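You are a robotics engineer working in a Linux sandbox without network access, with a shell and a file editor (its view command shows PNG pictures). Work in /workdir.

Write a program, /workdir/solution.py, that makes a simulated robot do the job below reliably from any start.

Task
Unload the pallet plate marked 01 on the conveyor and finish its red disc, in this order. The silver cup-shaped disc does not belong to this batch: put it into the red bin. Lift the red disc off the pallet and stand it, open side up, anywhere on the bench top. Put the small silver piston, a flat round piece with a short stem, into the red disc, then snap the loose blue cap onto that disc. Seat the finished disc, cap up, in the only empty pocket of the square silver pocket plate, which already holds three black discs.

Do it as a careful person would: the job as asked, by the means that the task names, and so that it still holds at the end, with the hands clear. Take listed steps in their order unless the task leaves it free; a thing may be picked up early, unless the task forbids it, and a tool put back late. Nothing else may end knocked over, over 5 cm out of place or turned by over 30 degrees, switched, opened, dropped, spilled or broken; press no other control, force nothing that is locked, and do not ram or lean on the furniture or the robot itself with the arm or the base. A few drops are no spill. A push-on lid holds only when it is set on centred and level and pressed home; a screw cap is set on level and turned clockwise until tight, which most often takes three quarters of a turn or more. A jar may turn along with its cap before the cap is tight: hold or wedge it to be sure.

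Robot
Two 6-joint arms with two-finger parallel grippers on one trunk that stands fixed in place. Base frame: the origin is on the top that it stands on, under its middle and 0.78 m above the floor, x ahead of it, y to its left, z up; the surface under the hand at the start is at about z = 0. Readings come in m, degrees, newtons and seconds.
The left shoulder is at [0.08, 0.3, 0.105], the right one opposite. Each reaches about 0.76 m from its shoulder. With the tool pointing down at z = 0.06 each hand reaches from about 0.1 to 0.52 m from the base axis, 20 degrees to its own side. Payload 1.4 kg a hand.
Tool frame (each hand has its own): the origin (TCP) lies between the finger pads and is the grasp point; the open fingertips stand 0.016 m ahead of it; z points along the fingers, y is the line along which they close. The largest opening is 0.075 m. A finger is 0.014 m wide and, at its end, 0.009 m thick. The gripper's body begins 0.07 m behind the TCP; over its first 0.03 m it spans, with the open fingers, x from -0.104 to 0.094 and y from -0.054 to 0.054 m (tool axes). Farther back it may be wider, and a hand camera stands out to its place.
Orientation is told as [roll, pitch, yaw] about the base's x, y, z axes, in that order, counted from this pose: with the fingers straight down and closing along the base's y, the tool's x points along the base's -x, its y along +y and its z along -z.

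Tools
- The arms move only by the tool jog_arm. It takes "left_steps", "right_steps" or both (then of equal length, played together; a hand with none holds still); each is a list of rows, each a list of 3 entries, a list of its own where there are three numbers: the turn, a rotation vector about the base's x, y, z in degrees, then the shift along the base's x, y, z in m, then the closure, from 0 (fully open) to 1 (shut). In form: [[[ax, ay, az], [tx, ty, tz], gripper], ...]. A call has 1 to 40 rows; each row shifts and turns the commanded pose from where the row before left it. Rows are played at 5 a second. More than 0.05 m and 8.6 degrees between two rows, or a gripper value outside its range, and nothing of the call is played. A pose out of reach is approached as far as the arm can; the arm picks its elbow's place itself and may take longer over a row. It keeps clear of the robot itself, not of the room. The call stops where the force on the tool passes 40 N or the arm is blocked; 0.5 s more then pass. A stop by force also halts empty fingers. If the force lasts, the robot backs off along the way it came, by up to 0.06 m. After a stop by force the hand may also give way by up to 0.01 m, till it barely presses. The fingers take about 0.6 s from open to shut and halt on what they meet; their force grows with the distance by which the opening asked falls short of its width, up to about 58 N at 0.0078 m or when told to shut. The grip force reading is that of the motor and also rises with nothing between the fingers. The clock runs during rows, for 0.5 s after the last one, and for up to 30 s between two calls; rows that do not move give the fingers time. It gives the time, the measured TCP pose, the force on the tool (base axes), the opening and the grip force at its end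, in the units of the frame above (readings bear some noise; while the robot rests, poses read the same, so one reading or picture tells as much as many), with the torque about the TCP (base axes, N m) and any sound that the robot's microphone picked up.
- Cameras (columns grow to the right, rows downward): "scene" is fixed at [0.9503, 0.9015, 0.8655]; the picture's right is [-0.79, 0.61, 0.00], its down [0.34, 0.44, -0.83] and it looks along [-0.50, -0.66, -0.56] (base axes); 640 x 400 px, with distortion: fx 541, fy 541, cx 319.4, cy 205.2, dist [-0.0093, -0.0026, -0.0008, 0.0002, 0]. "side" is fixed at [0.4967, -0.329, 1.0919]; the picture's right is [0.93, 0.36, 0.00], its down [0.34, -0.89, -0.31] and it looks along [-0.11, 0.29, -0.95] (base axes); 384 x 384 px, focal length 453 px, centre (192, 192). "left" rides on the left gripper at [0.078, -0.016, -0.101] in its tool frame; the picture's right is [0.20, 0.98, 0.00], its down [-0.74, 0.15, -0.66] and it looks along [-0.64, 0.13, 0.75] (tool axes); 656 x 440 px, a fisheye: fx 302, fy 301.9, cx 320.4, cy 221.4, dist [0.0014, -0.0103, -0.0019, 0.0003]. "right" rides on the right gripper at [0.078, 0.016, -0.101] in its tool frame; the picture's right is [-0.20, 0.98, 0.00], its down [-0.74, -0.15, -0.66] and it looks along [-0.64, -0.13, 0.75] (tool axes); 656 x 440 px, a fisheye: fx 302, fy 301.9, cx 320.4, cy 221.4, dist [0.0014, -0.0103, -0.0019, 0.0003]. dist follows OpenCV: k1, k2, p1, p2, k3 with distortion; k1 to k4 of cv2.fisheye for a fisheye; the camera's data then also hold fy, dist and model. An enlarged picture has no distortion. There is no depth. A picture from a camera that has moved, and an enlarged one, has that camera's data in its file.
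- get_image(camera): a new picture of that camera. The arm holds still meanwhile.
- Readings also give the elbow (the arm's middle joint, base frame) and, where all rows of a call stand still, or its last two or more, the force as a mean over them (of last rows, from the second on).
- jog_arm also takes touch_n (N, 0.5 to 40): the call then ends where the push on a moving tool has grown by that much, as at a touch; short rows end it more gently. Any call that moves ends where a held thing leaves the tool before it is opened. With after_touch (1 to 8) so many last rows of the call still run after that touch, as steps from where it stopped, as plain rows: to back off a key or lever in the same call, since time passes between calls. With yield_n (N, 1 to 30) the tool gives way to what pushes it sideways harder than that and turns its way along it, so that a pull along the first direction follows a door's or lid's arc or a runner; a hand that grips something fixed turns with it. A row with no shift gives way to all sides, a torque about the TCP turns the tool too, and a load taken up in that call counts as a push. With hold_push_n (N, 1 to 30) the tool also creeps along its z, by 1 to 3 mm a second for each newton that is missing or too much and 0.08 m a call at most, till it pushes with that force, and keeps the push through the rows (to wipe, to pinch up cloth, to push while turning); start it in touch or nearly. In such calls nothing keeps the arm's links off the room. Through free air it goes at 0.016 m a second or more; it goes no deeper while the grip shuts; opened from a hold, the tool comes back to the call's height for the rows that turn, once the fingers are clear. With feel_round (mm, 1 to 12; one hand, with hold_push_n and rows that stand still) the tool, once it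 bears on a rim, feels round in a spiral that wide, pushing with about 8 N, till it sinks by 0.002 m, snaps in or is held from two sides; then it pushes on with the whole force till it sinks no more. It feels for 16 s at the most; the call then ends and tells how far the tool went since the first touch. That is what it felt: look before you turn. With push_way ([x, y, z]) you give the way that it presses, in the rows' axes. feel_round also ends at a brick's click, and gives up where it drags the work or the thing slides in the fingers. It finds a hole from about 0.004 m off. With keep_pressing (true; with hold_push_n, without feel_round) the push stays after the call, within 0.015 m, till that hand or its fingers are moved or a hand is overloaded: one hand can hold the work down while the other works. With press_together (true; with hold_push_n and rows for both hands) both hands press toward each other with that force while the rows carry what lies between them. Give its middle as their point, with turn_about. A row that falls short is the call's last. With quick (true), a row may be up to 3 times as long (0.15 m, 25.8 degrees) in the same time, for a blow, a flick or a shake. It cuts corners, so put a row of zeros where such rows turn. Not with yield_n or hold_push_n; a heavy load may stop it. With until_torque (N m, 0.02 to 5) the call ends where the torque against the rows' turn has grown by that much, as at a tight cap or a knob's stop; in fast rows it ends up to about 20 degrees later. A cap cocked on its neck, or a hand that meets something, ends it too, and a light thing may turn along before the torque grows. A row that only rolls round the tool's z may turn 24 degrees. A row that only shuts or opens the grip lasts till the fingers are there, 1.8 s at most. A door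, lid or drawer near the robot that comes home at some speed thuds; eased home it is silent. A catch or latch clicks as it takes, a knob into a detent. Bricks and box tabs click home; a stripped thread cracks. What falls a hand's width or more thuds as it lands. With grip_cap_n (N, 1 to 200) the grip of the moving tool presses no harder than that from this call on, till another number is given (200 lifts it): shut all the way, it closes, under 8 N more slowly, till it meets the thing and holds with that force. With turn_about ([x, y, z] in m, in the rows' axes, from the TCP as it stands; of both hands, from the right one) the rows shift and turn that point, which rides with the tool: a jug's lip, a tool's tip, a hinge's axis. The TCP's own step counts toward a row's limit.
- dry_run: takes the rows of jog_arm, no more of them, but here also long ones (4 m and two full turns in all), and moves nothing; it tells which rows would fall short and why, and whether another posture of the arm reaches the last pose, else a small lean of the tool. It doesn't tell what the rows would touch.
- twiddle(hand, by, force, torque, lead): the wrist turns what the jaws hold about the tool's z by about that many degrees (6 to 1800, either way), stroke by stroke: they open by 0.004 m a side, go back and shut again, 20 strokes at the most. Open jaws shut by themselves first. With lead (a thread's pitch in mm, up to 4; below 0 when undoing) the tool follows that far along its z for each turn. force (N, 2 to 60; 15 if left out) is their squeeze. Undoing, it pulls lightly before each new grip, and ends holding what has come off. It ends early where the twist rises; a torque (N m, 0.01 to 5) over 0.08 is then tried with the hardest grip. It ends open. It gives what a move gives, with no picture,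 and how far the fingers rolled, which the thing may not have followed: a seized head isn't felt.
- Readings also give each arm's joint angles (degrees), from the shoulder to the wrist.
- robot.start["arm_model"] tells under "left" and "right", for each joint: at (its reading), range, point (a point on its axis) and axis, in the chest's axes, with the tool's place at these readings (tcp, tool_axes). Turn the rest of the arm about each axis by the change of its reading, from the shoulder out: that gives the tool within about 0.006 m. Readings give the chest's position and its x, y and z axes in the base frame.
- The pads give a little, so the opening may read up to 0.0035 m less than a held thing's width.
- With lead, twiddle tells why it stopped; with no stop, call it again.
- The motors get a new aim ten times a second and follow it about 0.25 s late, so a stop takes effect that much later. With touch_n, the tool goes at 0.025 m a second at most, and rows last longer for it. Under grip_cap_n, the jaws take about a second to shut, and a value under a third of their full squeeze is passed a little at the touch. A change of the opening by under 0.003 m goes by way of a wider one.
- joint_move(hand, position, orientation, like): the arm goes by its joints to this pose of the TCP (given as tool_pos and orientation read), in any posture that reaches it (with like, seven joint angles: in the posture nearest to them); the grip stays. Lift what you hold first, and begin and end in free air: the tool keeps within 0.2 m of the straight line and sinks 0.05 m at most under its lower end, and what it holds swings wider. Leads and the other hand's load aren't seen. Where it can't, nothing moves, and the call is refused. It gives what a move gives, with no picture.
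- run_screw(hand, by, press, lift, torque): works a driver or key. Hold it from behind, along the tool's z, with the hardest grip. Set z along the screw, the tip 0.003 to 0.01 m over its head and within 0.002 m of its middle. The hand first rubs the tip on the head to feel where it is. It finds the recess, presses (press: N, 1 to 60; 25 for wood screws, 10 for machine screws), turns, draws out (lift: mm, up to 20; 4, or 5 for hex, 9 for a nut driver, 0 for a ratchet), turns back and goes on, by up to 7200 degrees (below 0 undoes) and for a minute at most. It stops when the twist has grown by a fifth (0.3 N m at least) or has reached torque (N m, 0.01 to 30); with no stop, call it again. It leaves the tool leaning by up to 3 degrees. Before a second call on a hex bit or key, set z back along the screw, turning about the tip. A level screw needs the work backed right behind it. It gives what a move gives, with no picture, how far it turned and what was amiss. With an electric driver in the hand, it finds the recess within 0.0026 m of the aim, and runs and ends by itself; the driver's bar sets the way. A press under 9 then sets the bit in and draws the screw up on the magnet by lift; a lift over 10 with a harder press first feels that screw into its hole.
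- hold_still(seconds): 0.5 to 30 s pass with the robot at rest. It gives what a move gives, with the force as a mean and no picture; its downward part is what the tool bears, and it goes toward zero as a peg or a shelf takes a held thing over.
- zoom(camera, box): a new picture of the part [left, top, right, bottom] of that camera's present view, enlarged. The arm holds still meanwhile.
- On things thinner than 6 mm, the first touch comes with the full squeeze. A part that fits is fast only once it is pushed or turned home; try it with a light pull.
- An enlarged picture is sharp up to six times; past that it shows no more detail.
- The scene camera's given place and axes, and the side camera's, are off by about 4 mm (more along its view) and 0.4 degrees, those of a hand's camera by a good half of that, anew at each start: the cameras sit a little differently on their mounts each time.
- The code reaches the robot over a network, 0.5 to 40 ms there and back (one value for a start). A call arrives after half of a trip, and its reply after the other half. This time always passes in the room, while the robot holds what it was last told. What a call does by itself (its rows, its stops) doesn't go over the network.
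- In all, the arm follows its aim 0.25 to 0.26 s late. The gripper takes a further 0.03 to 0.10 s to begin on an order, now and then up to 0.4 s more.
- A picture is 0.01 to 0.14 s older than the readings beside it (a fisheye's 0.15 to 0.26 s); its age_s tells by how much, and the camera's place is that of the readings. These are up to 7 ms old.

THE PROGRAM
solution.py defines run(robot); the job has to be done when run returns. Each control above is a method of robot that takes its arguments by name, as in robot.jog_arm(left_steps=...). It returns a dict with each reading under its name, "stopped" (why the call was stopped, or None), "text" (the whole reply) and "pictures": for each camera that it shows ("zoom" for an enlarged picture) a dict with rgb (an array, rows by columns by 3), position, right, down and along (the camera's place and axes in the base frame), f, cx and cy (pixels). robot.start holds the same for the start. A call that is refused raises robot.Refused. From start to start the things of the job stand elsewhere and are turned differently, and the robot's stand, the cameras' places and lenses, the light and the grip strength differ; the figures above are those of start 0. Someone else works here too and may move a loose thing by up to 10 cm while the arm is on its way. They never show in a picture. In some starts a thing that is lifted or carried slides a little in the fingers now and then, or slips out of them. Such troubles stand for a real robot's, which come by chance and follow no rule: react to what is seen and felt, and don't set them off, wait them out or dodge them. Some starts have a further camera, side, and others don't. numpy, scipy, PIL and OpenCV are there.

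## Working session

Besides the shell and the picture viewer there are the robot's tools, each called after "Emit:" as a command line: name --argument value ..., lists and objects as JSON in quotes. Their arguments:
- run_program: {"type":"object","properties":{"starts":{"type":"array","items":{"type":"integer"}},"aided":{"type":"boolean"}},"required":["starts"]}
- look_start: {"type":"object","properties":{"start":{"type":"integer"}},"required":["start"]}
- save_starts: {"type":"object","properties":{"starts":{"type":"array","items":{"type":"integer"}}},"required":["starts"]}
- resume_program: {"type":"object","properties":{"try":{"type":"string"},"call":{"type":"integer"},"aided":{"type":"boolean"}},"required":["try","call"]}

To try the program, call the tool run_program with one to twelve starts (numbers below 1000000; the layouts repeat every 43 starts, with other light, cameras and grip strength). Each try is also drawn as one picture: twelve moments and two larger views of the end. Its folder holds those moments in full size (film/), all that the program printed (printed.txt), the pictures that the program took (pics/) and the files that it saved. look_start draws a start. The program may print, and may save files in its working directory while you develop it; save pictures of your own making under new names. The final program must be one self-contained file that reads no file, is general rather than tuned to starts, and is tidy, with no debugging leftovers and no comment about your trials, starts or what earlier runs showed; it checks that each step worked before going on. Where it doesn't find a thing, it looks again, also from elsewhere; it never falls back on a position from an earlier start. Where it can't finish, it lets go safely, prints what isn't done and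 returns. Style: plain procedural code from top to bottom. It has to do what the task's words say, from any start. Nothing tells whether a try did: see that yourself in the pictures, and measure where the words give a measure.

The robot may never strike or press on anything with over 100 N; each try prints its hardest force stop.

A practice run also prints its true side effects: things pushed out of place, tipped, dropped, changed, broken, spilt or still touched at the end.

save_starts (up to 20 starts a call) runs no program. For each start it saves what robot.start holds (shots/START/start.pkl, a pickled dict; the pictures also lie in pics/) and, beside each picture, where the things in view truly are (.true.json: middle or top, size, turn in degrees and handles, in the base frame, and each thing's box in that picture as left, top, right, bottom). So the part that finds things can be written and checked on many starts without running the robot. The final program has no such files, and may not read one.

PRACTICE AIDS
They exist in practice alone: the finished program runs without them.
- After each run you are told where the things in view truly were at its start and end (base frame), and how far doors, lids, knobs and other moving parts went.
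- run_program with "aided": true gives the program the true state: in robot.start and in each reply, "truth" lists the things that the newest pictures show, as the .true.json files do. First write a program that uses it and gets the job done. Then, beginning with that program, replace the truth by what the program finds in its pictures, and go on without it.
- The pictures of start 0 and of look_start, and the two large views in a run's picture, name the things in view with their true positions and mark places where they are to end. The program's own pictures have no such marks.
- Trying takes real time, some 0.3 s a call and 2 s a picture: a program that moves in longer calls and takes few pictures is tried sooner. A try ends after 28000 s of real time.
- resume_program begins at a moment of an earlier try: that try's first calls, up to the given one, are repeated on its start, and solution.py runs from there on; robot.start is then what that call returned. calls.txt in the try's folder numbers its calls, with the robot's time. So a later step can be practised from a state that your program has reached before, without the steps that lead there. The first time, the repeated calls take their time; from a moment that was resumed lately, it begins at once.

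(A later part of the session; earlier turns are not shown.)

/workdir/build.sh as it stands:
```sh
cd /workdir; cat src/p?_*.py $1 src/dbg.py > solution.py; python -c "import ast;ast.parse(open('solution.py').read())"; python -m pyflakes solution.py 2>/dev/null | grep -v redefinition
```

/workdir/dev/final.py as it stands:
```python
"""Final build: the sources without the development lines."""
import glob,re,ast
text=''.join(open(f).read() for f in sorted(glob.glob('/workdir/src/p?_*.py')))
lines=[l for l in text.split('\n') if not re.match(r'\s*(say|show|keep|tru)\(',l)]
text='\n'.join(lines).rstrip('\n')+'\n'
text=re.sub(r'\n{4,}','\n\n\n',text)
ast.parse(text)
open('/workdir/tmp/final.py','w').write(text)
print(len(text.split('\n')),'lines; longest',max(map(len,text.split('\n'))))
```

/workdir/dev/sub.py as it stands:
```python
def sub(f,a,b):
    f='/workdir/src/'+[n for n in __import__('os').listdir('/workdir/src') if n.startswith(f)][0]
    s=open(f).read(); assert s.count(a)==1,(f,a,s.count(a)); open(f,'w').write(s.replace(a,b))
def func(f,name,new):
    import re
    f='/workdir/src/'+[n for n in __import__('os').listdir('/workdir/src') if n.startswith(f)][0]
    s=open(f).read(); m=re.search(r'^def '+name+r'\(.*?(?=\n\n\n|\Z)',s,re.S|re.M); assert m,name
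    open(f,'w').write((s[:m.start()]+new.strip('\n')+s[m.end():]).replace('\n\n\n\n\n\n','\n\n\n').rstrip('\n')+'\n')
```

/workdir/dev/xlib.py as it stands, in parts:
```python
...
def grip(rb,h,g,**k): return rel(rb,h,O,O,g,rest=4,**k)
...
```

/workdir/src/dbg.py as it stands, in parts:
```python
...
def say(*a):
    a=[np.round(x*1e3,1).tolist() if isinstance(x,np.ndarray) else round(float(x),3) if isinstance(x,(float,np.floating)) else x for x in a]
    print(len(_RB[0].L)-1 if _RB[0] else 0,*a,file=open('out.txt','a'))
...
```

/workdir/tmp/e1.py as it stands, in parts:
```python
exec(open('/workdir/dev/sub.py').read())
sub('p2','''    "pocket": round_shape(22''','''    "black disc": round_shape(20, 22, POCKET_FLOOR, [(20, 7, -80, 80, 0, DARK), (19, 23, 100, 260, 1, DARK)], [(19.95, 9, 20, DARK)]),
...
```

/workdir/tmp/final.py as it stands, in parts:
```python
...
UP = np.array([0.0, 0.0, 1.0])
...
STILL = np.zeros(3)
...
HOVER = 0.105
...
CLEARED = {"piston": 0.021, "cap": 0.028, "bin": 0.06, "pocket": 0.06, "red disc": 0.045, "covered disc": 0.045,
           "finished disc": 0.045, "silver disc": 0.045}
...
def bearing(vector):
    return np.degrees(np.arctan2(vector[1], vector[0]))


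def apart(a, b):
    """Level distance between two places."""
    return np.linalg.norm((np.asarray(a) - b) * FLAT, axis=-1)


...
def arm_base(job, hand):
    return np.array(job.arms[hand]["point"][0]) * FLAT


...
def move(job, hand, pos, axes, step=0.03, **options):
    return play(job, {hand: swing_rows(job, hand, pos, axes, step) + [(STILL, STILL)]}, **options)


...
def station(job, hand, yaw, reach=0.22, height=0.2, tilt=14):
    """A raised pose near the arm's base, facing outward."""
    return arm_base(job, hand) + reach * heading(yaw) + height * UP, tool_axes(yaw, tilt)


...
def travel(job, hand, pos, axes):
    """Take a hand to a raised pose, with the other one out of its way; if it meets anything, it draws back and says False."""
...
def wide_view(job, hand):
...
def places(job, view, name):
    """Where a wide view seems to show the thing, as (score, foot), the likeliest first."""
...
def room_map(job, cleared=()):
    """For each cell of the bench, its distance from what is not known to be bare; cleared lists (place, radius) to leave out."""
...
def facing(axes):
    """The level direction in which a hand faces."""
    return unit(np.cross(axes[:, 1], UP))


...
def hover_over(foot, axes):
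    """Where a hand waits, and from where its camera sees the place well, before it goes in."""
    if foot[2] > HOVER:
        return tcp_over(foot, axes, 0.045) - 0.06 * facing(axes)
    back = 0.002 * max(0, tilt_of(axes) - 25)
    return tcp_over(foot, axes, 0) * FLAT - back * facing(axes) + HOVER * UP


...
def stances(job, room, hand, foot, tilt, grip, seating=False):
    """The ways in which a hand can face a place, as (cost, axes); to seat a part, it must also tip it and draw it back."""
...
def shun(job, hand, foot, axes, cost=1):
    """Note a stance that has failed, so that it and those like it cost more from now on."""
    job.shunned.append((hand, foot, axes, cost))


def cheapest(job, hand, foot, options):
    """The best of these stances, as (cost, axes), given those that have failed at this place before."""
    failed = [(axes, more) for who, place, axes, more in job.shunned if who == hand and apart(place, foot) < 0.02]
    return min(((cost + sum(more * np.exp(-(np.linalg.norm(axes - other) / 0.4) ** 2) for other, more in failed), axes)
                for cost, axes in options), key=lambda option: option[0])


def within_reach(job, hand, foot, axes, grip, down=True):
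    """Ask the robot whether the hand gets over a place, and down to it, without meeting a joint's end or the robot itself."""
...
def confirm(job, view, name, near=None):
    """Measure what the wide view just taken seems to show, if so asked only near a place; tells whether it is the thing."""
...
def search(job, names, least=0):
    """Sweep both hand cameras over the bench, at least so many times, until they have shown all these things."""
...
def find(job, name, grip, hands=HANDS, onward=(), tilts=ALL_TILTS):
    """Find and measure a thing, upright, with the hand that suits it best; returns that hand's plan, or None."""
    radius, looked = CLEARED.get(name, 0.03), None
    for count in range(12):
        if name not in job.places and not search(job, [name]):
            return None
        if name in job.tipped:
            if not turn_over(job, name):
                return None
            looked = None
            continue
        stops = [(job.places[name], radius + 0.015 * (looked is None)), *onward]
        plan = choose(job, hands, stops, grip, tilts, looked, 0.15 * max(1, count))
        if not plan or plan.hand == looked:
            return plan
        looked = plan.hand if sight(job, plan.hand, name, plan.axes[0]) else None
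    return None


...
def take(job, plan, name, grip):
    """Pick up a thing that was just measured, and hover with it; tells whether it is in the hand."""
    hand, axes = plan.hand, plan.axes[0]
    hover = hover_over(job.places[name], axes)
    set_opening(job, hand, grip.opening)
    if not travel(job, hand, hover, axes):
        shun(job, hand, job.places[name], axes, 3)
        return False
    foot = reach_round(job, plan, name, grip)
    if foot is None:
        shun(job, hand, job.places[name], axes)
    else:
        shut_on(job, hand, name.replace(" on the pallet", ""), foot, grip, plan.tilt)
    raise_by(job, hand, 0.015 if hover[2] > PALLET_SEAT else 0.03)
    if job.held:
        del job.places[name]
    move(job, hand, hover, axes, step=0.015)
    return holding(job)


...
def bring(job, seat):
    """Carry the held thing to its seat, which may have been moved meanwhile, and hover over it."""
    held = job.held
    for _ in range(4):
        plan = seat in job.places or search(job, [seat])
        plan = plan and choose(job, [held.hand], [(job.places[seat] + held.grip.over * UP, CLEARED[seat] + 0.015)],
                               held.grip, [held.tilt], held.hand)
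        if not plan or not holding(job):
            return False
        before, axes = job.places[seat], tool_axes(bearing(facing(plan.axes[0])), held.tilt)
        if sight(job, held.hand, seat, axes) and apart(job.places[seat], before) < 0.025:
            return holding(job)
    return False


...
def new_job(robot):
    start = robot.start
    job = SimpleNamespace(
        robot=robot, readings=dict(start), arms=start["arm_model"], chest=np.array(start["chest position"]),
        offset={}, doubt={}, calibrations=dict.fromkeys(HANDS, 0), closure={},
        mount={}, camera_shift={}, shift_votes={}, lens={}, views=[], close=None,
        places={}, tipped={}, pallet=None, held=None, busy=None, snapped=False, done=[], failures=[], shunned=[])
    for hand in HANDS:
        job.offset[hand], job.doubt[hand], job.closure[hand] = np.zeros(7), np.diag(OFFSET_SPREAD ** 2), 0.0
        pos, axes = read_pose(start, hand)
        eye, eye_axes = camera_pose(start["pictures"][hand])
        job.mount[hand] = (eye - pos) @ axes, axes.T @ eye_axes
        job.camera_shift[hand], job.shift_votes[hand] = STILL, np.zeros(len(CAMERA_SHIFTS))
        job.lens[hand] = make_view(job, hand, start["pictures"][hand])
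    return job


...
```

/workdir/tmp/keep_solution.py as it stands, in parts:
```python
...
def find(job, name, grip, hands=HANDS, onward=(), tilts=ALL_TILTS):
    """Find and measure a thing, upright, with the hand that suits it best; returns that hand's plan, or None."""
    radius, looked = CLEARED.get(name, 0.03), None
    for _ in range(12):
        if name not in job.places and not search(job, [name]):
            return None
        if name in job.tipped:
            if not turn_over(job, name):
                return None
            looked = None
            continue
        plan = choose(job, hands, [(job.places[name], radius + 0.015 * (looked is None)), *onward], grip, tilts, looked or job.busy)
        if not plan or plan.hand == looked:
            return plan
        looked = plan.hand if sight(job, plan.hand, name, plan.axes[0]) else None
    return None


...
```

Emit:
run_program --starts '[125,168,211,254,124,150,164]' --aided true

```text
start 125: the program ran to its end; ended at 499 s after 348 calls; force stops 0; side effects: none; picture: runs/053_start125/film.png
truly, at the start (base frame, m): disc middle [0.564, -0.015, 0.161], turned 0.0 degrees; rejects bin middle [0.39, -0.117, 0.025], turned 22.0 degrees; disc middle [0.564, 0.111, 0.161], turned 0.0 degrees; work bench top [0.225, 0.4, 0.0], turned 0.0 degrees; piston middle [0.131, 0.204, 0.008], turned -79.0 degrees; silver plate second pocket top [0.31, 0.123, 0.008], turned 0.0 degrees; conveyor stop button middle [0.432, 0.399, 0.06], slid to -0.0 (shut 0.0, open 0.004); emergency stop middle [0.49, 0.399, 0.081], slid to 0.0 (shut 0.0, open 0.008); conveyor start button middle [0.432, 0.438, 0.06], slid to -0.0 (shut 0.0, open 0.004); cap middle [0.376, 0.123, 0.031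], turned 0.0 degrees; belt speed dial middle [0.441, 0.485, 0.064], turned to 0.0 degrees (shut -45.0, open 45.0); disc middle [0.376, 0.123, 0.019], turned 0.0 degrees; parts scale middle [0.588, -0.35, 0.009], turned 0.0 degrees; pocket plate middle [0.343, 0.09, 0.008], turned 0.0 degrees; disc middle [0.376, 0.057, 0.019], turned 0.0 degrees; destination switch middle [0.443, 0.553, 0.064], turned to -45.0 degrees (shut -45.0, open 45.0)
truly, at the end (base frame, m): disc middle [0.375, -0.104, 0.016], turned 14.0 degrees; rejects bin middle [0.392, -0.112, 0.025], turned 22.0 degrees; disc middle [0.309, 0.123, 0.021], turned -18.0 degrees; work bench top [0.225, 0.4, 0.0], turned 0.0 degrees; piston middle [0.309, 0.124, 0.021], turned -113.0 degrees; silver plate second pocket top [0.31, 0.123, 0.008], turned 0.0 degrees; disc tray middle [0.265, 0.55, 0.008], turned 0.0 degrees; conveyor start button middle [0.432, 0.438, 0.06], slid to -0.0 (shut 0.0, open 0.004); conveyor stop button middle [0.432, 0.399, 0.06], slid to -0.0 (shut 0.0, open 0.004); belt speed dial middle [0.441, 0.485, 0.064], turned to 0.0 degrees (shut -45.0, open 45.0); destination switch middle [0.443, 0.553, 0.064], turned to -45.0 degrees (shut -45.0, open 45.0); emergency stop middle [0.49, 0.399, 0.081], slid to 0.0 (shut 0.0, open 0.008); main switch middle [0.496, 0.553, 0.064], turned to 90.0 degrees (shut 0.0, open 90.0); pallet gate middle [0.471, 0.65, 0.135], slid to 0.0 (shut 0.0, open 0.024); cap middle [0.309, 0.123, 0.033], turned 30.0 degrees; measure button middle [0.336, 0.76, 0.027], slid to -0.0 (shut 0.0, open 0.004)
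truly, parts that move: conveyor stop button slides from 0 (shut) to 4 (open) mm: -0 at the start, -0 to -0 on the way, -0 at the end; emergency stop slides from 0 (shut) to 8 (open) mm: 0 at the start, 0 to 0 on the way, 0 at the end; conveyor start button slides from 0 (shut) to 4 (open) mm: -0 at the start, -0 to -0 on the way, -0 at the end; belt speed dial turns from -45 (shut) to 45 (open) degrees: 0 at the start, 0 to 0 on the way, 0 at the end; destination switch turns from -45 (shut) to 45 (open) degrees: -45 at the start, -45 to -45 on the way, -45 at the end; parts scale tare button slides from 0 (shut) to 2 (open) mm: -0 at the start, -0 to -0 on the way, -0 at the end; main switch turns from 0 (shut) to 90 (open) degrees: 90 at the start, 90 to 90 on the way, 90 at the end; pallet gate slides from 0 (shut) to 24 (open) mm: 0 at the start, 0 to 0 on the way, 0 at the end

start 168: the program ran to its end; ended at 790 s after 478 calls; force stops 0; side effects: none; picture: runs/053_start168/film.png
truly, at the start (base frame, m): disc middle [0.564, -0.015, 0.161], turned 0.0 degrees; rejects bin middle [0.39, -0.117, 0.025], turned 22.0 degrees; disc middle [0.564, 0.111, 0.161], turned 0.0 degrees; work bench top [0.225, 0.4, 0.0], turned 0.0 degrees; piston middle [0.131, 0.204, 0.008], turned -79.0 degrees; silver plate second pocket top [0.31, 0.123, 0.008], turned 0.0 degrees; conveyor stop button middle [0.432, 0.399, 0.06], slid to -0.0 (shut 0.0, open 0.004); emergency stop middle [0.49, 0.399, 0.081], slid to 0.0 (shut 0.0, open 0.008); conveyor start button middle [0.432, 0.438, 0.06], slid to -0.0 (shut 0.0, open 0.004); cap middle [0.376, 0.123, 0.031], turned 0.0 degrees; belt speed dial middle [0.441, 0.485, 0.064], turned to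 0.0 degrees (shut -45.0, open 45.0); disc middle [0.376, 0.123, 0.019], turned 0.0 degrees; parts scale middle [0.588, -0.35, 0.009], turned 0.0 degrees; pocket plate middle [0.343, 0.09, 0.008], turned 0.0 degrees; disc middle [0.376, 0.057, 0.019], turned 0.0 degrees; destination switch middle [0.443, 0.553, 0.064], turned to -45.0 degrees (shut -45.0, open 45.0)
truly, at the end (base frame, m): disc middle [0.392, -0.115, 0.016], turned -3.0 degrees; rejects bin middle [0.39, -0.117, 0.025], turned 22.0 degrees; disc middle [0.309, 0.124, 0.021], turned -18.0 degrees; work bench top [0.225, 0.4, 0.0], turned 0.0 degrees; piston middle [0.309, 0.125, 0.021], turned -108.0 degrees; silver plate second pocket top [0.31, 0.123, 0.008], turned 0.0 degrees; disc tray middle [0.265, 0.55, 0.008], turned 0.0 degrees; conveyor start button middle [0.432, 0.438, 0.06], slid to -0.0 (shut 0.0, open 0.004); conveyor stop button middle [0.432, 0.399, 0.06], slid to -0.0 (shut 0.0, open 0.004); belt speed dial middle [0.441, 0.485, 0.064], turned to 0.0 degrees (shut -45.0, open 45.0); destination switch middle [0.443, 0.553, 0.064], turned to -45.0 degrees (shut -45.0, open 45.0); emergency stop middle [0.49, 0.399, 0.081], slid to 0.0 (shut 0.0, open 0.008); main switch middle [0.496, 0.553, 0.064], turned to 90.0 degrees (shut 0.0, open 90.0); pallet gate middle [0.471, 0.65, 0.135], slid to 0.0 (shut 0.0, open 0.024); cap middle [0.309, 0.124, 0.033], turned 46.0 degrees; measure button middle [0.336, 0.76, 0.027], slid to -0.0 (shut 0.0, open 0.004)
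truly, parts that move: conveyor stop button slides from 0 (shut) to 4 (open) mm: -0 at the start, -0 to -0 on the way, -0 at the end; emergency stop slides from 0 (shut) to 8 (open) mm: 0 at the start, 0 to 0 on the way, 0 at the end; conveyor start button slides from 0 (shut) to 4 (open) mm: -0 at the start, -0 to -0 on the way, -0 at the end; belt speed dial turns from -45 (shut) to 45 (open) degrees: 0 at the start, 0 to 0 on the way, 0 at the end; destination switch turns from -45 (shut) to 45 (open) degrees: -45 at the start, -45 to -45 on the way, -45 at the end; parts scale tare button slides from 0 (shut) to 2 (open) mm: -0 at the start, -0 to -0 on the way, -0 at the end; main switch turns from 0 (shut) to 90 (open) degrees: 90 at the start, 90 to 90 on the way, 90 at the end; pallet gate slides from 0 (shut) to 24 (open) mm: 0 at the start, 0 to 0 on the way, 0 at the end

start 211: the program ran to its end; ended at 483 s after 300 calls; force stops 0; side effects: none; picture: runs/053_start211/film.png
truly, at the start (base frame, m): disc middle [0.564, -0.015, 0.161], turned 0.0 degrees; rejects bin middle [0.39, -0.117, 0.025], turned 22.0 degrees; disc middle [0.564, 0.111, 0.161], turned 0.0 degrees; work bench top [0.225, 0.4, 0.0], turned 0.0 degrees; piston middle [0.131, 0.204, 0.008], turned -79.0 degrees; silver plate second pocket top [0.31, 0.123, 0.008], turned 0.0 degrees; conveyor stop button middle [0.432, 0.399, 0.06], slid to -0.0 (shut 0.0, open 0.004); emergency stop middle [0.49, 0.399, 0.081], slid to 0.0 (shut 0.0, open 0.008); conveyor start button middle [0.432, 0.438, 0.06], slid to -0.0 (shut 0.0, open 0.004); cap middle [0.376, 0.123, 0.031], turned 0.0 degrees; belt speed dial middle [0.441, 0.485, 0.064], turned to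 0.0 degrees (shut -45.0, open 45.0); disc middle [0.376, 0.123, 0.019], turned 0.0 degrees; parts scale middle [0.588, -0.35, 0.009], turned 0.0 degrees; pocket plate middle [0.343, 0.09, 0.008], turned 0.0 degrees; destination switch middle [0.443, 0.553, 0.064], turned to -45.0 degrees (shut -45.0, open 45.0); disc middle [0.376, 0.057, 0.019], turned 0.0 degrees
truly, at the end (base frame, m): disc middle [0.382, -0.123, 0.016], turned -13.0 degrees; rejects bin middle [0.39, -0.117, 0.025], turned 22.0 degrees; disc middle [0.308, 0.123, 0.021], turned -20.0 degrees; work bench top [0.225, 0.4, 0.0], turned 0.0 degrees; piston middle [0.308, 0.123, 0.021], turned -114.0 degrees; silver plate second pocket top [0.31, 0.123, 0.008], turned 0.0 degrees; disc tray middle [0.265, 0.55, 0.008], turned 0.0 degrees; conveyor start button middle [0.432, 0.438, 0.06], slid to -0.0 (shut 0.0, open 0.004); conveyor stop button middle [0.432, 0.399, 0.06], slid to -0.0 (shut 0.0, open 0.004); belt speed dial middle [0.441, 0.485, 0.064], turned to 0.0 degrees (shut -45.0, open 45.0); destination switch middle [0.443, 0.553, 0.064], turned to -45.0 degrees (shut -45.0, open 45.0); emergency stop middle [0.49, 0.399, 0.081], slid to 0.0 (shut 0.0, open 0.008); main switch middle [0.496, 0.553, 0.064], turned to 90.0 degrees (shut 0.0, open 90.0); cap middle [0.308, 0.123, 0.033], turned 31.0 degrees; cap middle [0.376, 0.123, 0.031], turned 0.0 degrees; disc middle [0.376, 0.123, 0.019], turned 0.0 degrees
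truly, parts that move: conveyor stop button slides from 0 (shut) to 4 (open) mm: -0 at the start, -0 to -0 on the way, -0 at the end; emergency stop slides from 0 (shut) to 8 (open) mm: 0 at the start, 0 to 0 on the way, 0 at the end; conveyor start button slides from 0 (shut) to 4 (open) mm: -0 at the start, -0 to -0 on the way, -0 at the end; belt speed dial turns from -45 (shut) to 45 (open) degrees: 0 at the start, 0 to 0 on the way, 0 at the end; destination switch turns from -45 (shut) to 45 (open) degrees: -45 at the start, -45 to -45 on the way, -45 at the end; parts scale tare button slides from 0 (shut) to 2 (open) mm: -0 at the start, -0 to -0 on the way, -0 at the end; main switch turns from 0 (shut) to 90 (open) degrees: 90 at the start, 90 to 90 on the way, 90 at the end; pallet gate slides from 0 (shut) to 24 (open) mm: 0 at the start, 0 to 0 on the way, 0 at the end

start 254: the program ran to its end; ended at 491 s after 301 calls; force stops 0; side effects: none; picture: runs/053_start254/film.png
truly, at the start (base frame, m): disc middle [0.564, -0.015, 0.161], turned 0.0 degrees; rejects bin middle [0.39, -0.117, 0.025], turned 22.0 degrees; disc middle [0.564, 0.111, 0.161], turned 0.0 degrees; work bench top [0.225, 0.4, 0.0], turned 0.0 degrees; piston middle [0.131, 0.204, 0.008], turned -79.0 degrees; silver plate second pocket top [0.31, 0.123, 0.008], turned 0.0 degrees; conveyor stop button middle [0.432, 0.399, 0.06], slid to -0.0 (shut 0.0, open 0.004); emergency stop middle [0.49, 0.399, 0.081], slid to 0.0 (shut 0.0, open 0.008); conveyor start button middle [0.432, 0.438, 0.06], slid to -0.0 (shut 0.0, open 0.004); cap middle [0.376, 0.123, 0.031], turned 0.0 degrees; belt speed dial middle [0.441, 0.485, 0.064], turned to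 0.0 degrees (shut -45.0, open 45.0); disc middle [0.376, 0.123, 0.019], turned 0.0 degrees; parts scale middle [0.588, -0.35, 0.009], turned 0.0 degrees; pocket plate middle [0.343, 0.09, 0.008], turned 0.0 degrees; destination switch middle [0.443, 0.553, 0.064], turned to -45.0 degrees (shut -45.0, open 45.0); disc middle [0.376, 0.057, 0.019], turned 0.0 degrees
truly, at the end (base frame, m): disc middle [0.373, -0.118, 0.016], turned -19.0 degrees; rejects bin middle [0.39, -0.117, 0.025], turned 22.0 degrees; disc middle [0.309, 0.124, 0.021], turned -21.0 degrees; work bench top [0.225, 0.4, 0.0], turned 0.0 degrees; piston middle [0.309, 0.125, 0.021], turned -111.0 degrees; silver plate second pocket top [0.31, 0.123, 0.008], turned 0.0 degrees; disc tray middle [0.265, 0.55, 0.008], turned 0.0 degrees; conveyor start button middle [0.432, 0.438, 0.06], slid to -0.0 (shut 0.0, open 0.004); conveyor stop button middle [0.432, 0.399, 0.06], slid to -0.0 (shut 0.0, open 0.004); belt speed dial middle [0.441, 0.485, 0.064], turned to 0.0 degrees (shut -45.0, open 45.0); destination switch middle [0.443, 0.553, 0.064], turned to -45.0 degrees (shut -45.0, open 45.0); emergency stop middle [0.49, 0.399, 0.081], slid to 0.0 (shut 0.0, open 0.008); main switch middle [0.496, 0.553, 0.064], turned to 90.0 degrees (shut 0.0, open 90.0); pallet gate middle [0.471, 0.65, 0.135], slid to 0.0 (shut 0.0, open 0.024); cap middle [0.309, 0.124, 0.033], turned 32.0 degrees; measure button middle [0.336, 0.76, 0.027], slid to -0.0 (shut 0.0, open 0.004)
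truly, parts that move: conveyor stop button slides from 0 (shut) to 4 (open) mm: -0 at the start, -0 to -0 on the way, -0 at the end; emergency stop slides from 0 (shut) to 8 (open) mm: 0 at the start, 0 to 0 on the way, 0 at the end; conveyor start button slides from 0 (shut) to 4 (open) mm: -0 at the start, -0 to -0 on the way, -0 at the end; belt speed dial turns from -45 (shut) to 45 (open) degrees: 0 at the start, 0 to 0 on the way, 0 at the end; destination switch turns from -45 (shut) to 45 (open) degrees: -45 at the start, -45 to -45 on the way, -45 at the end; parts scale tare button slides from 0 (shut) to 2 (open) mm: -0 at the start, -0 to -0 on the way, -0 at the end; main switch turns from 0 (shut) to 90 (open) degrees: 90 at the start, 90 to 90 on the way, 90 at the end; pallet gate slides from 0 (shut) to 24 (open) mm: 0 at the start, 0 to 0 on the way, 0 at the end

start 124: the program ran to its end; ended at 379 s after 267 calls; force stops 0; side effects: none; picture: runs/053_start124/film.png
truly, at the start (base frame, m): disc middle [0.564, -0.115, 0.161], turned 0.0 degrees; rejects bin middle [0.456, -0.079, 0.025], turned 122.0 degrees; disc middle [0.564, 0.011, 0.161], turned 0.0 degrees; work bench top [0.225, 0.3, 0.0], turned 0.0 degrees; piston middle [0.238, 0.316, 0.008], turned 145.0 degrees; silver plate second pocket top [0.347, 0.166, 0.008], turned 0.0 degrees; conveyor stop button middle [0.432, 0.299, 0.06], slid to -0.0 (shut 0.0, open 0.004); conveyor start button middle [0.432, 0.338, 0.06], slid to -0.0 (shut 0.0, open 0.004); emergency stop middle [0.49, 0.299, 0.081], slid to 0.0 (shut 0.0, open 0.008); belt speed dial middle [0.441, 0.385, 0.064], turned to 0.0 degrees (shut -45.0, open 45.0); cap middle [0.413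, 0.166, 0.031], turned 0.0 degrees; disc middle [0.413, 0.166, 0.019], turned 0.0 degrees; destination switch middle [0.443, 0.453, 0.064], turned to -45.0 degrees (shut -45.0, open 45.0); main switch middle [0.496, 0.453, 0.064], turned to 90.0 degrees (shut 0.0, open 90.0); pocket plate middle [0.38, 0.133, 0.008], turned 0.0 degrees; disc middle [0.413, 0.1, 0.019], turned 0.0 degrees
truly, at the end (base frame, m): disc middle [0.459, -0.099, 0.016], turned 67.0 degrees; rejects bin middle [0.456, -0.079, 0.025], turned 122.0 degrees; disc middle [0.345, 0.167, 0.021], turned 55.0 degrees; work bench top [0.225, 0.3, 0.0], turned 0.0 degrees; piston middle [0.345, 0.167, 0.021], turned 174.0 degrees; silver plate second pocket top [0.347, 0.166, 0.008], turned 0.0 degrees; disc tray middle [0.265, 0.45, 0.008], turned 0.0 degrees; destination switch middle [0.443, 0.453, 0.064], turned to -45.0 degrees (shut -45.0, open 45.0); belt speed dial middle [0.441, 0.385, 0.064], turned to 0.0 degrees (shut -45.0, open 45.0); conveyor start button middle [0.432, 0.338, 0.06], slid to -0.0 (shut 0.0, open 0.004); pallet gate middle [0.471, 0.55, 0.135], slid to 0.0 (shut 0.0, open 0.024); conveyor stop button middle [0.432, 0.299, 0.06], slid to -0.0 (shut 0.0, open 0.004); measure button middle [0.336, 0.66, 0.027], slid to -0.0 (shut 0.0, open 0.004); main switch middle [0.496, 0.453, 0.064], turned to 90.0 degrees (shut 0.0, open 90.0); emergency stop middle [0.49, 0.299, 0.081], slid to 0.0 (shut 0.0, open 0.008); cap middle [0.345, 0.167, 0.033], turned 35.0 degrees
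truly, parts that move: conveyor stop button slides from 0 (shut) to 4 (open) mm: -0 at the start, -0 to -0 on the way, -0 at the end; conveyor start button slides from 0 (shut) to 4 (open) mm: -0 at the start, -0 to -0 on the way, -0 at the end; emergency stop slides from 0 (shut) to 8 (open) mm: 0 at the start, 0 to 0 on the way, 0 at the end; belt speed dial turns from -45 (shut) to 45 (open) degrees: 0 at the start, 0 to 0 on the way, 0 at the end; destination switch turns from -45 (shut) to 45 (open) degrees: -45 at the start, -45 to -45 on the way, -45 at the end; main switch turns from 0 (shut) to 90 (open) degrees: 90 at the start, 90 to 90 on the way, 90 at the end; pallet gate slides from 0 (shut) to 24 (open) mm: 0 at the start, 0 to 0 on the way, 0 at the end; measure button slides from 0 (shut) to 4 (open) mm: -0 at the start, -0 to -0 on the way, -0 at the end

start 150: the program ran to its end; ended at 297 s after 203 calls; force stops 0; side effects: none; picture: runs/053_start150/film.png
truly, at the start (base frame, m): disc middle [0.564, -0.165, 0.161], turned 0.0 degrees; rejects bin middle [0.418, -0.306, 0.025], turned 29.0 degrees; disc middle [0.564, -0.039, 0.161], turned 0.0 degrees; work bench top [0.225, 0.25, 0.0], turned 0.0 degrees; piston middle [0.175, 0.226, 0.008], turned -51.0 degrees; silver plate second pocket top [0.347, 0.049, 0.008], turned 0.0 degrees; conveyor start button middle [0.432, 0.288, 0.06], slid to -0.0 (shut 0.0, open 0.004); belt speed dial middle [0.441, 0.335, 0.064], turned to 0.0 degrees (shut -45.0, open 45.0); conveyor stop button middle [0.432, 0.249, 0.06], slid to -0.0 (shut 0.0, open 0.004); emergency stop middle [0.49, 0.249, 0.081], slid to 0.0 (shut 0.0, open 0.008); destination switch middle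 [0.443, 0.403, 0.064], turned to -45.0 degrees (shut -45.0, open 45.0); main switch middle [0.496, 0.403, 0.064], turned to 90.0 degrees (shut 0.0, open 90.0); disc tray middle [0.265, 0.4, 0.008], turned 0.0 degrees; pallet gate middle [0.471, 0.5, 0.135], slid to 0.0 (shut 0.0, open 0.024); cap middle [0.25, -0.144, 0.004], turned 0.0 degrees; cap middle [0.413, 0.049, 0.031], turned 0.0 degrees
truly, at the end (base frame, m): disc middle [0.413, -0.304, 0.016], turned -32.0 degrees; rejects bin middle [0.418, -0.306, 0.025], turned 29.0 degrees; disc middle [0.346, 0.048, 0.021], turned 23.0 degrees; work bench top [0.225, 0.25, 0.0], turned 0.0 degrees; piston middle [0.346, 0.048, 0.021], turned -79.0 degrees; silver plate second pocket top [0.347, 0.049, 0.008], turned 0.0 degrees; disc tray middle [0.265, 0.4, 0.008], turned 0.0 degrees; destination switch middle [0.443, 0.403, 0.064], turned to -45.0 degrees (shut -45.0, open 45.0); pallet gate middle [0.471, 0.5, 0.135], slid to 0.0 (shut 0.0, open 0.024); measure button middle [0.336, 0.61, 0.027], slid to -0.0 (shut 0.0, open 0.004); belt speed dial middle [0.441, 0.335, 0.064], turned to 0.0 degrees (shut -45.0, open 45.0); conveyor start button middle [0.432, 0.288, 0.06], slid to -0.0 (shut 0.0, open 0.004); main switch middle [0.496, 0.403, 0.064], turned to 90.0 degrees (shut 0.0, open 90.0); conveyor stop button middle [0.432, 0.249, 0.06], slid to -0.0 (shut 0.0, open 0.004); emergency stop middle [0.49, 0.249, 0.081], slid to 0.0 (shut 0.0, open 0.008); press lever middle [0.435, 0.755, 0.32], turned to -0.0 degrees (shut 0.0, open 90.0)
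truly, parts that move: conveyor start button slides from 0 (shut) to 4 (open) mm: -0 at the start, -0 to -0 on the way, -0 at the end; belt speed dial turns from -45 (shut) to 45 (open) degrees: 0 at the start, 0 to 0 on the way, 0 at the end; conveyor stop button slides from 0 (shut) to 4 (open) mm: -0 at the start, -0 to -0 on the way, -0 at the end; emergency stop slides from 0 (shut) to 8 (open) mm: 0 at the start, 0 to 0 on the way, 0 at the end; destination switch turns from -45 (shut) to 45 (open) degrees: -45 at the start, -45 to -45 on the way, -45 at the end; main switch turns from 0 (shut) to 90 (open) degrees: 90 at the start, 90 to 90 on the way, 90 at the end; pallet gate slides from 0 (shut) to 24 (open) mm: 0 at the start, 0 to 0 on the way, 0 at the end; measure button slides from 0 (shut) to 4 (open) mm: -0 at the start, -0 to -0 on the way, -0 at the end

start 164: the program ran to its end; ended at 290 s after 202 calls; force stops 0; side effects: none; picture: runs/053_start164/film.png
truly, at the start (base frame, m): disc middle [0.564, -0.165, 0.161], turned 0.0 degrees; rejects bin middle [0.327, -0.424, 0.025], turned -29.0 degrees; disc middle [0.564, -0.039, 0.161], turned 0.0 degrees; work bench top [0.225, 0.25, 0.0], turned 0.0 degrees; piston middle [0.173, 0.2, 0.008], turned 141.0 degrees; silver plate second pocket top [0.347, 0.014, 0.008], turned 0.0 degrees; conveyor start button middle [0.432, 0.288, 0.06], slid to -0.0 (shut 0.0, open 0.004); belt speed dial middle [0.441, 0.335, 0.064], turned to 0.0 degrees (shut -45.0, open 45.0); conveyor stop button middle [0.432, 0.249, 0.06], slid to -0.0 (shut 0.0, open 0.004); emergency stop middle [0.49, 0.249, 0.081], slid to 0.0 (shut 0.0, open 0.008); destination switch middle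 [0.443, 0.403, 0.064], turned to -45.0 degrees (shut -45.0, open 45.0); disc tray middle [0.265, 0.4, 0.008], turned 0.0 degrees; pallet gate middle [0.471, 0.5, 0.135], slid to 0.0 (shut 0.0, open 0.024); cap middle [0.25, -0.179, 0.004], turned 0.0 degrees; disc middle [0.413, -0.052, 0.019], turned 0.0 degrees; disc middle [0.347, -0.052, 0.019], turned 0.0 degrees
truly, at the end (base frame, m): disc middle [0.321, -0.412, 0.016], turned -62.0 degrees; rejects bin middle [0.327, -0.424, 0.025], turned -30.0 degrees; disc middle [0.346, 0.013, 0.021], turned 26.0 degrees; work bench top [0.225, 0.25, 0.0], turned 0.0 degrees; piston middle [0.346, 0.013, 0.021], turned 122.0 degrees; silver plate second pocket top [0.347, 0.014, 0.008], turned 0.0 degrees; disc tray middle [0.265, 0.4, 0.008], turned 0.0 degrees; destination switch middle [0.443, 0.403, 0.064], turned to -45.0 degrees (shut -45.0, open 45.0); pallet gate middle [0.471, 0.5, 0.135], slid to 0.0 (shut 0.0, open 0.024); measure button middle [0.336, 0.61, 0.027], slid to -0.0 (shut 0.0, open 0.004); belt speed dial middle [0.441, 0.335, 0.064], turned to 0.0 degrees (shut -45.0, open 45.0); conveyor start button middle [0.432, 0.288, 0.06], slid to -0.0 (shut 0.0, open 0.004); main switch middle [0.496, 0.403, 0.064], turned to 90.0 degrees (shut 0.0, open 90.0); conveyor stop button middle [0.432, 0.249, 0.06], slid to -0.0 (shut 0.0, open 0.004); emergency stop middle [0.49, 0.249, 0.081], slid to 0.0 (shut 0.0, open 0.008); press lever middle [0.435, 0.755, 0.32], turned to -0.0 degrees (shut 0.0, open 90.0)
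truly, parts that move: conveyor start button slides from 0 (shut) to 4 (open) mm: -0 at the start, -0 to -0 on the way, -0 at the end; belt speed dial turns from -45 (shut) to 45 (open) degrees: 0 at the start, 0 to 0 on the way, 0 at the end; conveyor stop button slides from 0 (shut) to 4 (open) mm: -0 at the start, -0 to -0 on the way, -0 at the end; emergency stop slides from 0 (shut) to 8 (open) mm: 0 at the start, 0 to 0 on the way, 0 at the end; destination switch turns from -45 (shut) to 45 (open) degrees: -45 at the start, -45 to -45 on the way, -45 at the end; pallet gate slides from 0 (shut) to 24 (open) mm: 0 at the start, 0 to 0 on the way, 0 at the end; main switch turns from 0 (shut) to 90 (open) degrees: 90 at the start, 90 to 90 on the way, 90 at the end; measure button slides from 0 (shut) to 4 (open) mm: -0 at the start, -0 to -0 on the way, -0 at the end
```

```bash
cd /workdir; python dev/sum.py 053 | sed -E 's/(blk )+/blk+ /g'; for s in 125 168; do echo == $s; awk '/insert_piston/{f=1} f{print} /gripped piston/{if(f)exit}' runs/053_start$s/out.txt | grep -v "fall short" | grep -E "plan|->|BUMP|====|gripped|reach" | cut -c1-130 | head -70; done
```

```text
053_start124 13:DISCARD 35:risk1.3 46:STAND down 71:INSERT 79:risk0.8 down tip8 166:SNAP cap1.6F centre pressT 230:SEAT pk[-1.6,0.6,3.5]3.732 | 267 calls 624s
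053_start125 21:DISCARD 44:risk1.1 51:STAND down 75:INSERT 79:risk1.0 blk+ 135:risk4.6 blk+ 141:risk5.9 148:reach 149:reach 149:BUMP-piston 151:INSERT 154:risk8.0 166:risk7.6 blk+ 180:risk7.1 190:risk6.0 down tip8 268:SNAP cap5.3T 311:SEAT pk[3.3,-1.6,-0.3]4.333 | 348 calls 830s
053_start150 11:DISCARD 43:STAND down 69:INSERT tip8 120:SNAP cap6.4F pressT 167:SEAT pk[-0.9,0.8,2.1]4.282 | 203 calls 484s
053_start164 15:DISCARD 45:STAND down 70:INSERT tip8 120:SNAP cap5.6F pressT 163:SEAT pk[-1.3,-2.7,4.3]4.5 | 202 calls 484s
053_start168 15:DISCARD 39:risk1.1 48:STAND down 71:INSERT 75:risk1.5 blk+ 88:risk3.5 blk+ 118:risk7.3 blk+ 136:risk7.2 141:risk1.1 blk+ 150:risk5.4 155:risk0.8 160:risk4.8 181:risk4.5 203:risk5.0 blk+ 213:reach 215:reach 216:reach 216:BUMP-piston 218:INSERT 228:risk6.6 blk+ 254:risk9.9 blk+ 268:risk8.9 273:risk1.0 280:risk5.9 300:risk4.4 310:risk4.5 down 337:reach tip8 390:SNAP cap5.0F pressT 436:SEAT pk[0.2,-1.3,4.3]3.95 | 478 calls 1265s
053_start211 18:DISCARD 50:STAND down 74:INSERT 78:risk1.7 blk+ 89:risk2.4 blk+ 105:risk4.2 117:risk2.2 blk+ 128:risk2.8 blk+ down tip8 207:SNAP cap4.9F pressT 261:SEAT pk[4.3,-2.9,-0.3]4.123 | 300 calls 759s
053_start254 16:DISCARD 41:risk0.9 48:STAND down 74:INSERT 78:risk1.5 blk+ 95:risk4.5 96:reach blk+ 111:risk4.6 blk+ 125:risk4.7 135:risk4.4 blk+ down tip8 212:SNAP cap3.0F pressT 263:SEAT pk[1.4,-0.8,4.1]4.402 | 301 calls 775s
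== 125
75 ===== insert_piston
79 plan right 30 [30, 0] 1.038 0.816 
82      -> [116.8, 216.0, 0.0] offset [0.0, 1.0, 0.0, 1.0, 1.3, 1.0, -0.1]
84 plan right 35 [30, -15] 2.268 1.862 BLOCKED
86 plan right 35 [60, -15] 2.941 2.535 BLOCKED
88 plan right 35 [15, -15] 3.755 3.349 BLOCKED
92 plan left 5 [60, 0] 4.007 3.886 BLOCKED
94 plan right 25 [-30, 0] 4.587 4.4 BLOCKED
96 plan right 35 [45, -15] 5.161 4.755 BLOCKED
98 plan right 30 [-60, 0] 5.655 5.432 BLOCKED
100 plan right 35 [0, -15] 5.695 5.289 BLOCKED
102 plan left 10 [45, 0] 5.685 5.594 BLOCKED
104 plan left 10 [-45, 0] 5.994 5.903 BLOCKED
106 plan right 35 [60, -15] 7.222 6.816 BLOCKED
108 plan left 5 [-60, 0] 7.259 7.138 BLOCKED
110 plan right 30 [-30, 0] 7.657 7.435 BLOCKED
112 plan right 35 [30, -15] 8.144 7.738 BLOCKED
114 plan left 5 [60, 0] 8.173 8.052 BLOCKED
116 plan right 30 [-60, 0] 8.76 8.538 BLOCKED
118 plan right 35 [0, -15] 8.896 8.49 BLOCKED
120 plan left 15 [45, 0] 9.828 9.767 BLOCKED
122 plan right 25 [-45, 0] 9.996 9.809 BLOCKED
124 plan right 25 [-15, 0] 10.148 9.961 BLOCKED
126 plan right 30 [60, 0] 10.17 9.948 BLOCKED
128 plan left 20 [-60, 0] 10.146 10.055 BLOCKED
130 plan right 25 [30, 0] 10.746 10.559 BLOCKED
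132 plan left 5 [-45, 0] 10.877 10.756 BLOCKED
134 plan left 20 [60, 0] 11.096 11.005 BLOCKED
135 plan right 55 [45] 4.625 4.385 
138      -> [120.3, 214.6, 0.4] offset [0.0, 1.1, 0.0, 1.0, 1.1, 1.8, 0.1]
139 plan right 55 [45] 4.369 4.129 BLOCKED
140 plan right 55 [15] 4.746 4.506 BLOCKED
141 plan right 55 [60] 5.93 5.69 
144      -> [118.0, 212.9, -0.1] offset [0.0, 1.1, 0.0, 1.0, 1.3, 1.7, 0.2]
147      -> [117.3, 211.6, -0.0] offset [0.0, 1.1, 0.0, 1.0, 1.3, 1.7, 0.2]
148       # right hand out of reach, approached as far as the arm can: row 1 (row 1: the arm would meet the robot's body; short by
149       # right hand out of reach, approached as far as the arm can: row 1 (row 1: the arm would meet the robot's body; short by
149 BUMP piston
151 ===== insert_piston
154 plan left 5 [-75, 0] 8.031 7.911 
157      -> [157.8, 206.5, 0.1] offset [0.0, -0.7, 0.0, 0.2, -4.4, 0.5, -1.1]
160 plan right 20 [0, 0] 0.278 0.159 
163      -> [124.6, 216.8, -0.6] offset [0.0, 0.9, 0.0, 0.9, 1.2, 2.2, 0.5]
166 plan left 5 [75, 0] 7.572 7.451 
169      -> [151.1, 208.9, 0.3] offset [0.0, -0.8, 0.0, 0.4, -4.6, 0.6, -1.0]
171 plan left 5 [45, 0] 0.752 0.631 
173 plan right 20 [0] 0.235 0.205 
176      -> [123.7, 218.7, 0.9] offset [0.0, 1.1, 0.0, 1.0, 1.5, 2.0, 0.4]
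177 plan right 55 [0] 5.809 5.569 BLOCKED
178 plan right 50 [-45] 6.444 6.234 BLOCKED
180 plan left 0 [75] 7.055 6.965 
183      -> [149.8, 208.7, -0.4] offset [0.0, -0.8, 0.0, 0.3, -4.6, 0.5, -1.1]
185 plan right 20 [0] 0.235 0.205 
188      -> [123.7, 217.5, 0.1] offset [0.0, 1.2, 0.0, 1.0, 1.6, 2.0, 0.4]
190 plan left 0 [75] 5.997 5.907 
193      -> [150.4, 208.7, 0.2] offset [0.0, -0.8, 0.0, 0.4, -4.7, 0.6, -1.0]
194 plan left 10 [45] 0.684 0.654 
197      -> [153.2, 206.3, 0.1] offset [0.0, -0.8, 0.0, 0.4, -4.8, 0.6, -1.0]
200      -> [151.6, 205.2, 0.3] offset [0.0, -0.8, 0.0, 0.5, -4.9, 0.6, -1.0]
206 gripped piston 0.006 [2.8, -0.0, 24.8]
== 168
71 ===== insert_piston
75 plan right 30 [30, -30] 1.456 1.088 
78      -> [117.5, 208.8, -0.0] offset [0.0, 1.1, 0.0, 1.1, 1.5, 1.3, -0.2]
80 plan right 35 [30, -30] 2.328 1.823 BLOCKED
82 plan right 35 [60, -30] 2.736 2.231 BLOCKED
84 plan right 35 [0, -30] 3.241 2.736 BLOCKED
88 plan left 5 [60, 0] 3.539 3.418 
91      -> [156.4, 207.9, -0.1] offset [0.0, -0.3, 0.0, -0.7, -3.9, 0.4, -1.0]
94 plan right 20 [0, 0] 0.287 0.183 
97      -> [118.6, 209.8, -0.2] offset [0.0, 1.0, 0.0, 1.1, 1.5, 1.5, -0.2]
100 plan left 5 [60, 0] 4.038 3.917 BLOCKED
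102 plan right 35 [15, -15] 5.19 4.894 BLOCKED
104 plan right 30 [-60, 15] 5.37 5.155 BLOCKED
106 plan right 35 [45, -15] 5.514 5.218 BLOCKED
108 plan right 25 [-30, 0] 5.581 5.439 BLOCKED
110 plan left 10 [45, 0] 5.73 5.639 BLOCKED
112 plan left 5 [-60, 0] 5.967 5.846 BLOCKED
114 plan right 20 [-15, 0] 6.79 6.686 BLOCKED
116 plan right 30 [60, 15] 7.218 7.003 BLOCKED
118 plan left 5 [-45, 0] 7.252 7.131 
121      -> [158.2, 203.4, -0.2] offset [0.0, -0.3, 0.0, -0.7, -3.9, 0.4, -1.0]
123 plan left 5 [45, 0] 0.739 0.618 BLOCKED
126 plan right 35 [15, -15] 0.52 0.224 
129      -> [118.7, 206.9, 0.2] offset [0.0, 1.0, 0.0, 1.2, 1.6, 1.4, -0.3]
131 plan right 20 [30, 0] 7.44 7.336 BLOCKED
133 plan right 25 [-45, 0] 7.448 7.305 BLOCKED
136 plan left 5 [-45, 0] 7.155 7.034 
139      -> [158.7, 202.2, -0.1] offset [0.0, -0.3, 0.0, -0.8, -4.0, 0.3, -1.0]
141 plan left 20 [-60, 0] 1.107 1.016 
143 plan right 20 [0] 0.226 0.196 
146      -> [119.0, 208.5, -0.3] offset [0.0, 0.9, 0.0, 1.2, 1.6, 1.6, -0.3]
147 plan right 55 [45] 3.922 3.682 BLOCKED
148 plan right 55 [15] 4.329 4.089 BLOCKED
150 plan left -10 [60] 5.448 5.298 
153      -> [154.7, 209.3, -3.1] offset [0.0, -0.3, 0.0, -0.8, -4.0, 0.3, -1.0]
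155 plan right 40 [0] 0.845 0.695 
158      -> [118.2, 204.9, 0.2] offset [0.0, 0.9, 0.0, 1.3, 1.8, 1.5, -0.4]
160 plan left -15 [60] 4.787 4.607 
178      -> [121.9, 206.5, -0.6] offset [0.0, 0.9, 0.0, 1.3, 1.7, 1.3, -0.5]
181 plan left -15 [45] 4.511 4.331 
200      -> [121.8, 206.6, -0.4] offset [0.0, 0.9, 0.0, 1.3, 1.6, 1.2, -0.5]
203 plan left -10 [-45] 4.999 4.849 
206      -> [158.7, 202.5, -0.1] offset [0.0, -0.3, 0.0, -0.8, -4.0, 0.3, -1.0]
207 plan left -10 [0] 0.567 0.417 BLOCKED
208 plan left 25 [-75] 0.747 0.687 
211      -> [151.5, 203.4, -0.1] offset [0.0, -0.3, 0.0, -0.8, -4.0, 0.1, -1.2]
213       # left hand out of reach, approached as far as the arm can: row 4 (row 4: the arm would meet the robot's body; short by 
214      -> [152.2, 202.4, 0.2] offset [0.0, -0.3, 0.0, -0.8, -4.0, 0.0, -1.2]
215       # left hand out of reach, approached as far as the arm can: row 1 (row 1: the arm would meet the robot's body; short by 
216       # left hand out of reach, approached as far as the arm can: row 1 (row 1: the arm would meet the robot's body; short by 
216 BUMP piston
218 ===== insert_piston
222 plan right 20 [0, 0] 0.483 0.284 
225      -> [117.9, 208.0, -0.0] offset [0.0, 0.9, 0.0, 1.2, 1.6, 1.4, -0.5]
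228 plan left 5 [75, 0] 6.575 6.432 
231      -> [156.7, 206.6, -0.3] offset [0.0, -0.4, 0.0, -0.8, -4.1, 0.1, -1.2]
234 plan right 20 [0, 0] 0.37 0.169 
237      -> [119.9, 211.3, 1.1] offset [0.0, 1.3, 0.0, 1.2, 1.6, 1.6, -0.6]
240 plan left 5 [75, 0] 6.694 6.572 BLOCKED
242 plan left 15 [-45, 0] 7.175 7.114 BLOCKED
244 plan left 5 [-75, 0] 7.662 7.54 BLOCKED
246 plan right 35 [-30, -15] 8.624 8.222 BLOCKED
248 plan right 35 [0, -15] 8.943 8.54 BLOCKED
250 plan right 30 [-60, -30] 9.421 9.09 BLOCKED
252 plan left 20 [60, 0] 9.419 9.328 BLOCKED
254 plan left 5 [-45, 0] 9.946 9.825 
257      -> [157.9, 201.0, 0.0] offset [0.0, -0.4, 0.0, -0.8, -4.2, 0.1, -1.2]
260 plan right 30 [15, -30] 0.695 0.364 
263      -> [120.0, 208.9, -0.8] offset [0.0, 1.3, 0.0, 0.9, 1.5, 1.6, -0.5]
266 plan left 25 [-60, 0] 8.617 8.496 BLOCKED
```

```bash
cd /workdir; cat > tmp/e.py <<'EOF'
exec(open('/workdir/dev/sub.py').read())
func('p4','choose','''
def choose(job, stops, grip, tilts, looked):
    """The safest hand, and its axes at each (foot, radius) of its stops, to take a thing at the first and seat it at the next.

    A hand that has not just looked at the thing will see it a little elsewhere, so it need only get over it.
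    """
    room = room_map(job, sum(stops.values(), []))
    feet = {hand: [foot for foot, _ in some] for hand, some in stops.items()}
    table = {(hand, tilt): [stances(job, room, hand, foot, tilt, grip, bool(i or job.held)) for i, foot in enumerate(feet[hand])]
             for hand in feet for tilt in tilts}
    for _ in range(25):
        plans = []
        for (hand, tilt), options in table.items():
            if all(options):
                costs, axes = zip(*(cheapest(job, hand, foot, some) for foot, some in zip(feet[hand], options)))
                cost = sum(costs) + 0.006 * abs(tilt - 15)
                plans.append(SimpleNamespace(hand=hand, tilt=tilt, axes=axes, risk=costs[0], cost=cost))
        if not plans:
            return None
        plan = min(plans, key=lambda plan: plan.cost - 0.15 * (plan.hand == (looked or job.busy)))
        blocked = [(foot, axes) for foot, axes, down in zip(feet[plan.hand], plan.axes, (plan.hand == looked, True))
                   if not within_reach(job, plan.hand, foot, axes, grip, down)]
        say('plan', plan.hand, plan.tilt, [round(bearing(facing(a)) - bearing(f - arm_base(job, plan.hand))) for a, f in zip(plan.axes, feet[plan.hand])], plan.cost, plan.risk, 'BLOCKED' if blocked else '')
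        if not blocked:
            return plan
        for foot, axes in blocked:
            shun(job, plan.hand, foot, axes, 3)
    return None
''')
func('p5','sight','''
def own_place(job, hand, name):
    """Where a thing is by this hand's reckoning, which may differ from the other's by some centimetres."""
    place = job.sighted.get(name, {}).get(hand, job.places[name])
    return place if hand != job.busy and apart(place, job.places[name]) < 0.05 else job.places[name]


def sight(job, hand, name, axes):
    """Hover over a thing's last place, take a fresh look round, and measure the thing; it is forgotten if it is not near."""
    guess = own_place(job, hand, name)
    del job.places[name]
    lookout, arm = (hover_over(guess, axes), axes), guess - arm_base(job, hand)
    if guess[2] > HOVER:
        lookout = station(job, hand, bearing(arm), min(0.44, apart(arm, STILL) - 0.1), 0.29, 43)
    if not travel(job, hand, *lookout):
        shun(job, hand, guess, axes, 3)
        return False
    view = wide_view(job, hand)
    if name == "silver disc on the pallet":
        confirm(job, view, "red disc on the pallet", job.places["red disc on the pallet"])
    if not confirm(job, view, name, guess):
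        shun(job, hand, guess, axes)
        return False
    job.sighted.setdefault(name, {})[hand] = job.places[name]
    return True
''')
sub('p5','''    for count in range(12):
        if name not in job.places''','''    for _ in range(12):
        if name not in job.places''')
sub('p5','''        stops = [(job.places[name], radius + 0.015 * (looked is None)), *onward]
        plan = choose(job, hands, stops, grip, tilts, looked, 0.15 * max(1, count))
''','''        stops = {hand: [(own_place(job, hand, name), radius + 0.015 * (looked is None)), *onward] for hand in hands}
        plan = choose(job, stops, grip, tilts, looked)
''')
sub('p6','''        plan = seat in job.places or search(job, [seat])
        plan = plan and choose(job, [held.hand], [(job.places[seat] + held.grip.over * UP, CLEARED[seat] + 0.015)],
                               held.grip, [held.tilt], held.hand)
        if not plan''','''        if seat not in job.places and not search(job, [seat]):
            return False
        stop = job.places[seat] + held.grip.over * UP, CLEARED[seat] + 0.015
        plan = choose(job, {held.hand: [stop]}, held.grip, [held.tilt], held.hand)
        if not plan''')
sub('p6','''        del job.places[name]
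    move(job, hand, hover''','''        del job.places[name], job.sighted[name]
    move(job, hand, hover''')
sub('p9','places={}, tipped={}, pallet=None, held=None, busy=None, snapped=False, done=[], failures=[], shunned=[])','places={}, sighted={}, tipped={}, pallet=None, held=None, busy=None, snapped=False, done=[], failures=[], shunned=[])')
EOF
python tmp/e.py; sh build.sh; python dev/final.py; python dev/lint.py; grep -n "take(job" src/p*.py
```

```text
1743 lines; longest 130
unused top: []
job attrs unused []
long lines 0
src/p6_hand.py:73:def take(job, plan, name, grip):
src/p6_hand.py:222:    return plan and take(job, plan, name, DISC_GRIP) and put_down(job, partners)
src/p6_hand.py:231:        if plan and take(job, plan, name, DISC_GRIP):
src/p6_hand.py:246:            return take(job, plan, name, grip)
src/p6_hand.py:248:        if not plan or not take(job, plan, name, grip) or not put_down(job, [seat]):
src/p7_steps.py:12:    if not plan or not take(job, plan, name, DISC_GRIP):
```

```bash
cd /workdir; python - <<'EOF'
exec(open('/workdir/dev/sub.py').read())
sub('p6','''        del job.places[name], job.sighted[name]
''','''        del job.places[name]
        job.sighted.pop(name, None)
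''')
EOF
sh build.sh
```

```text
(no output)
```

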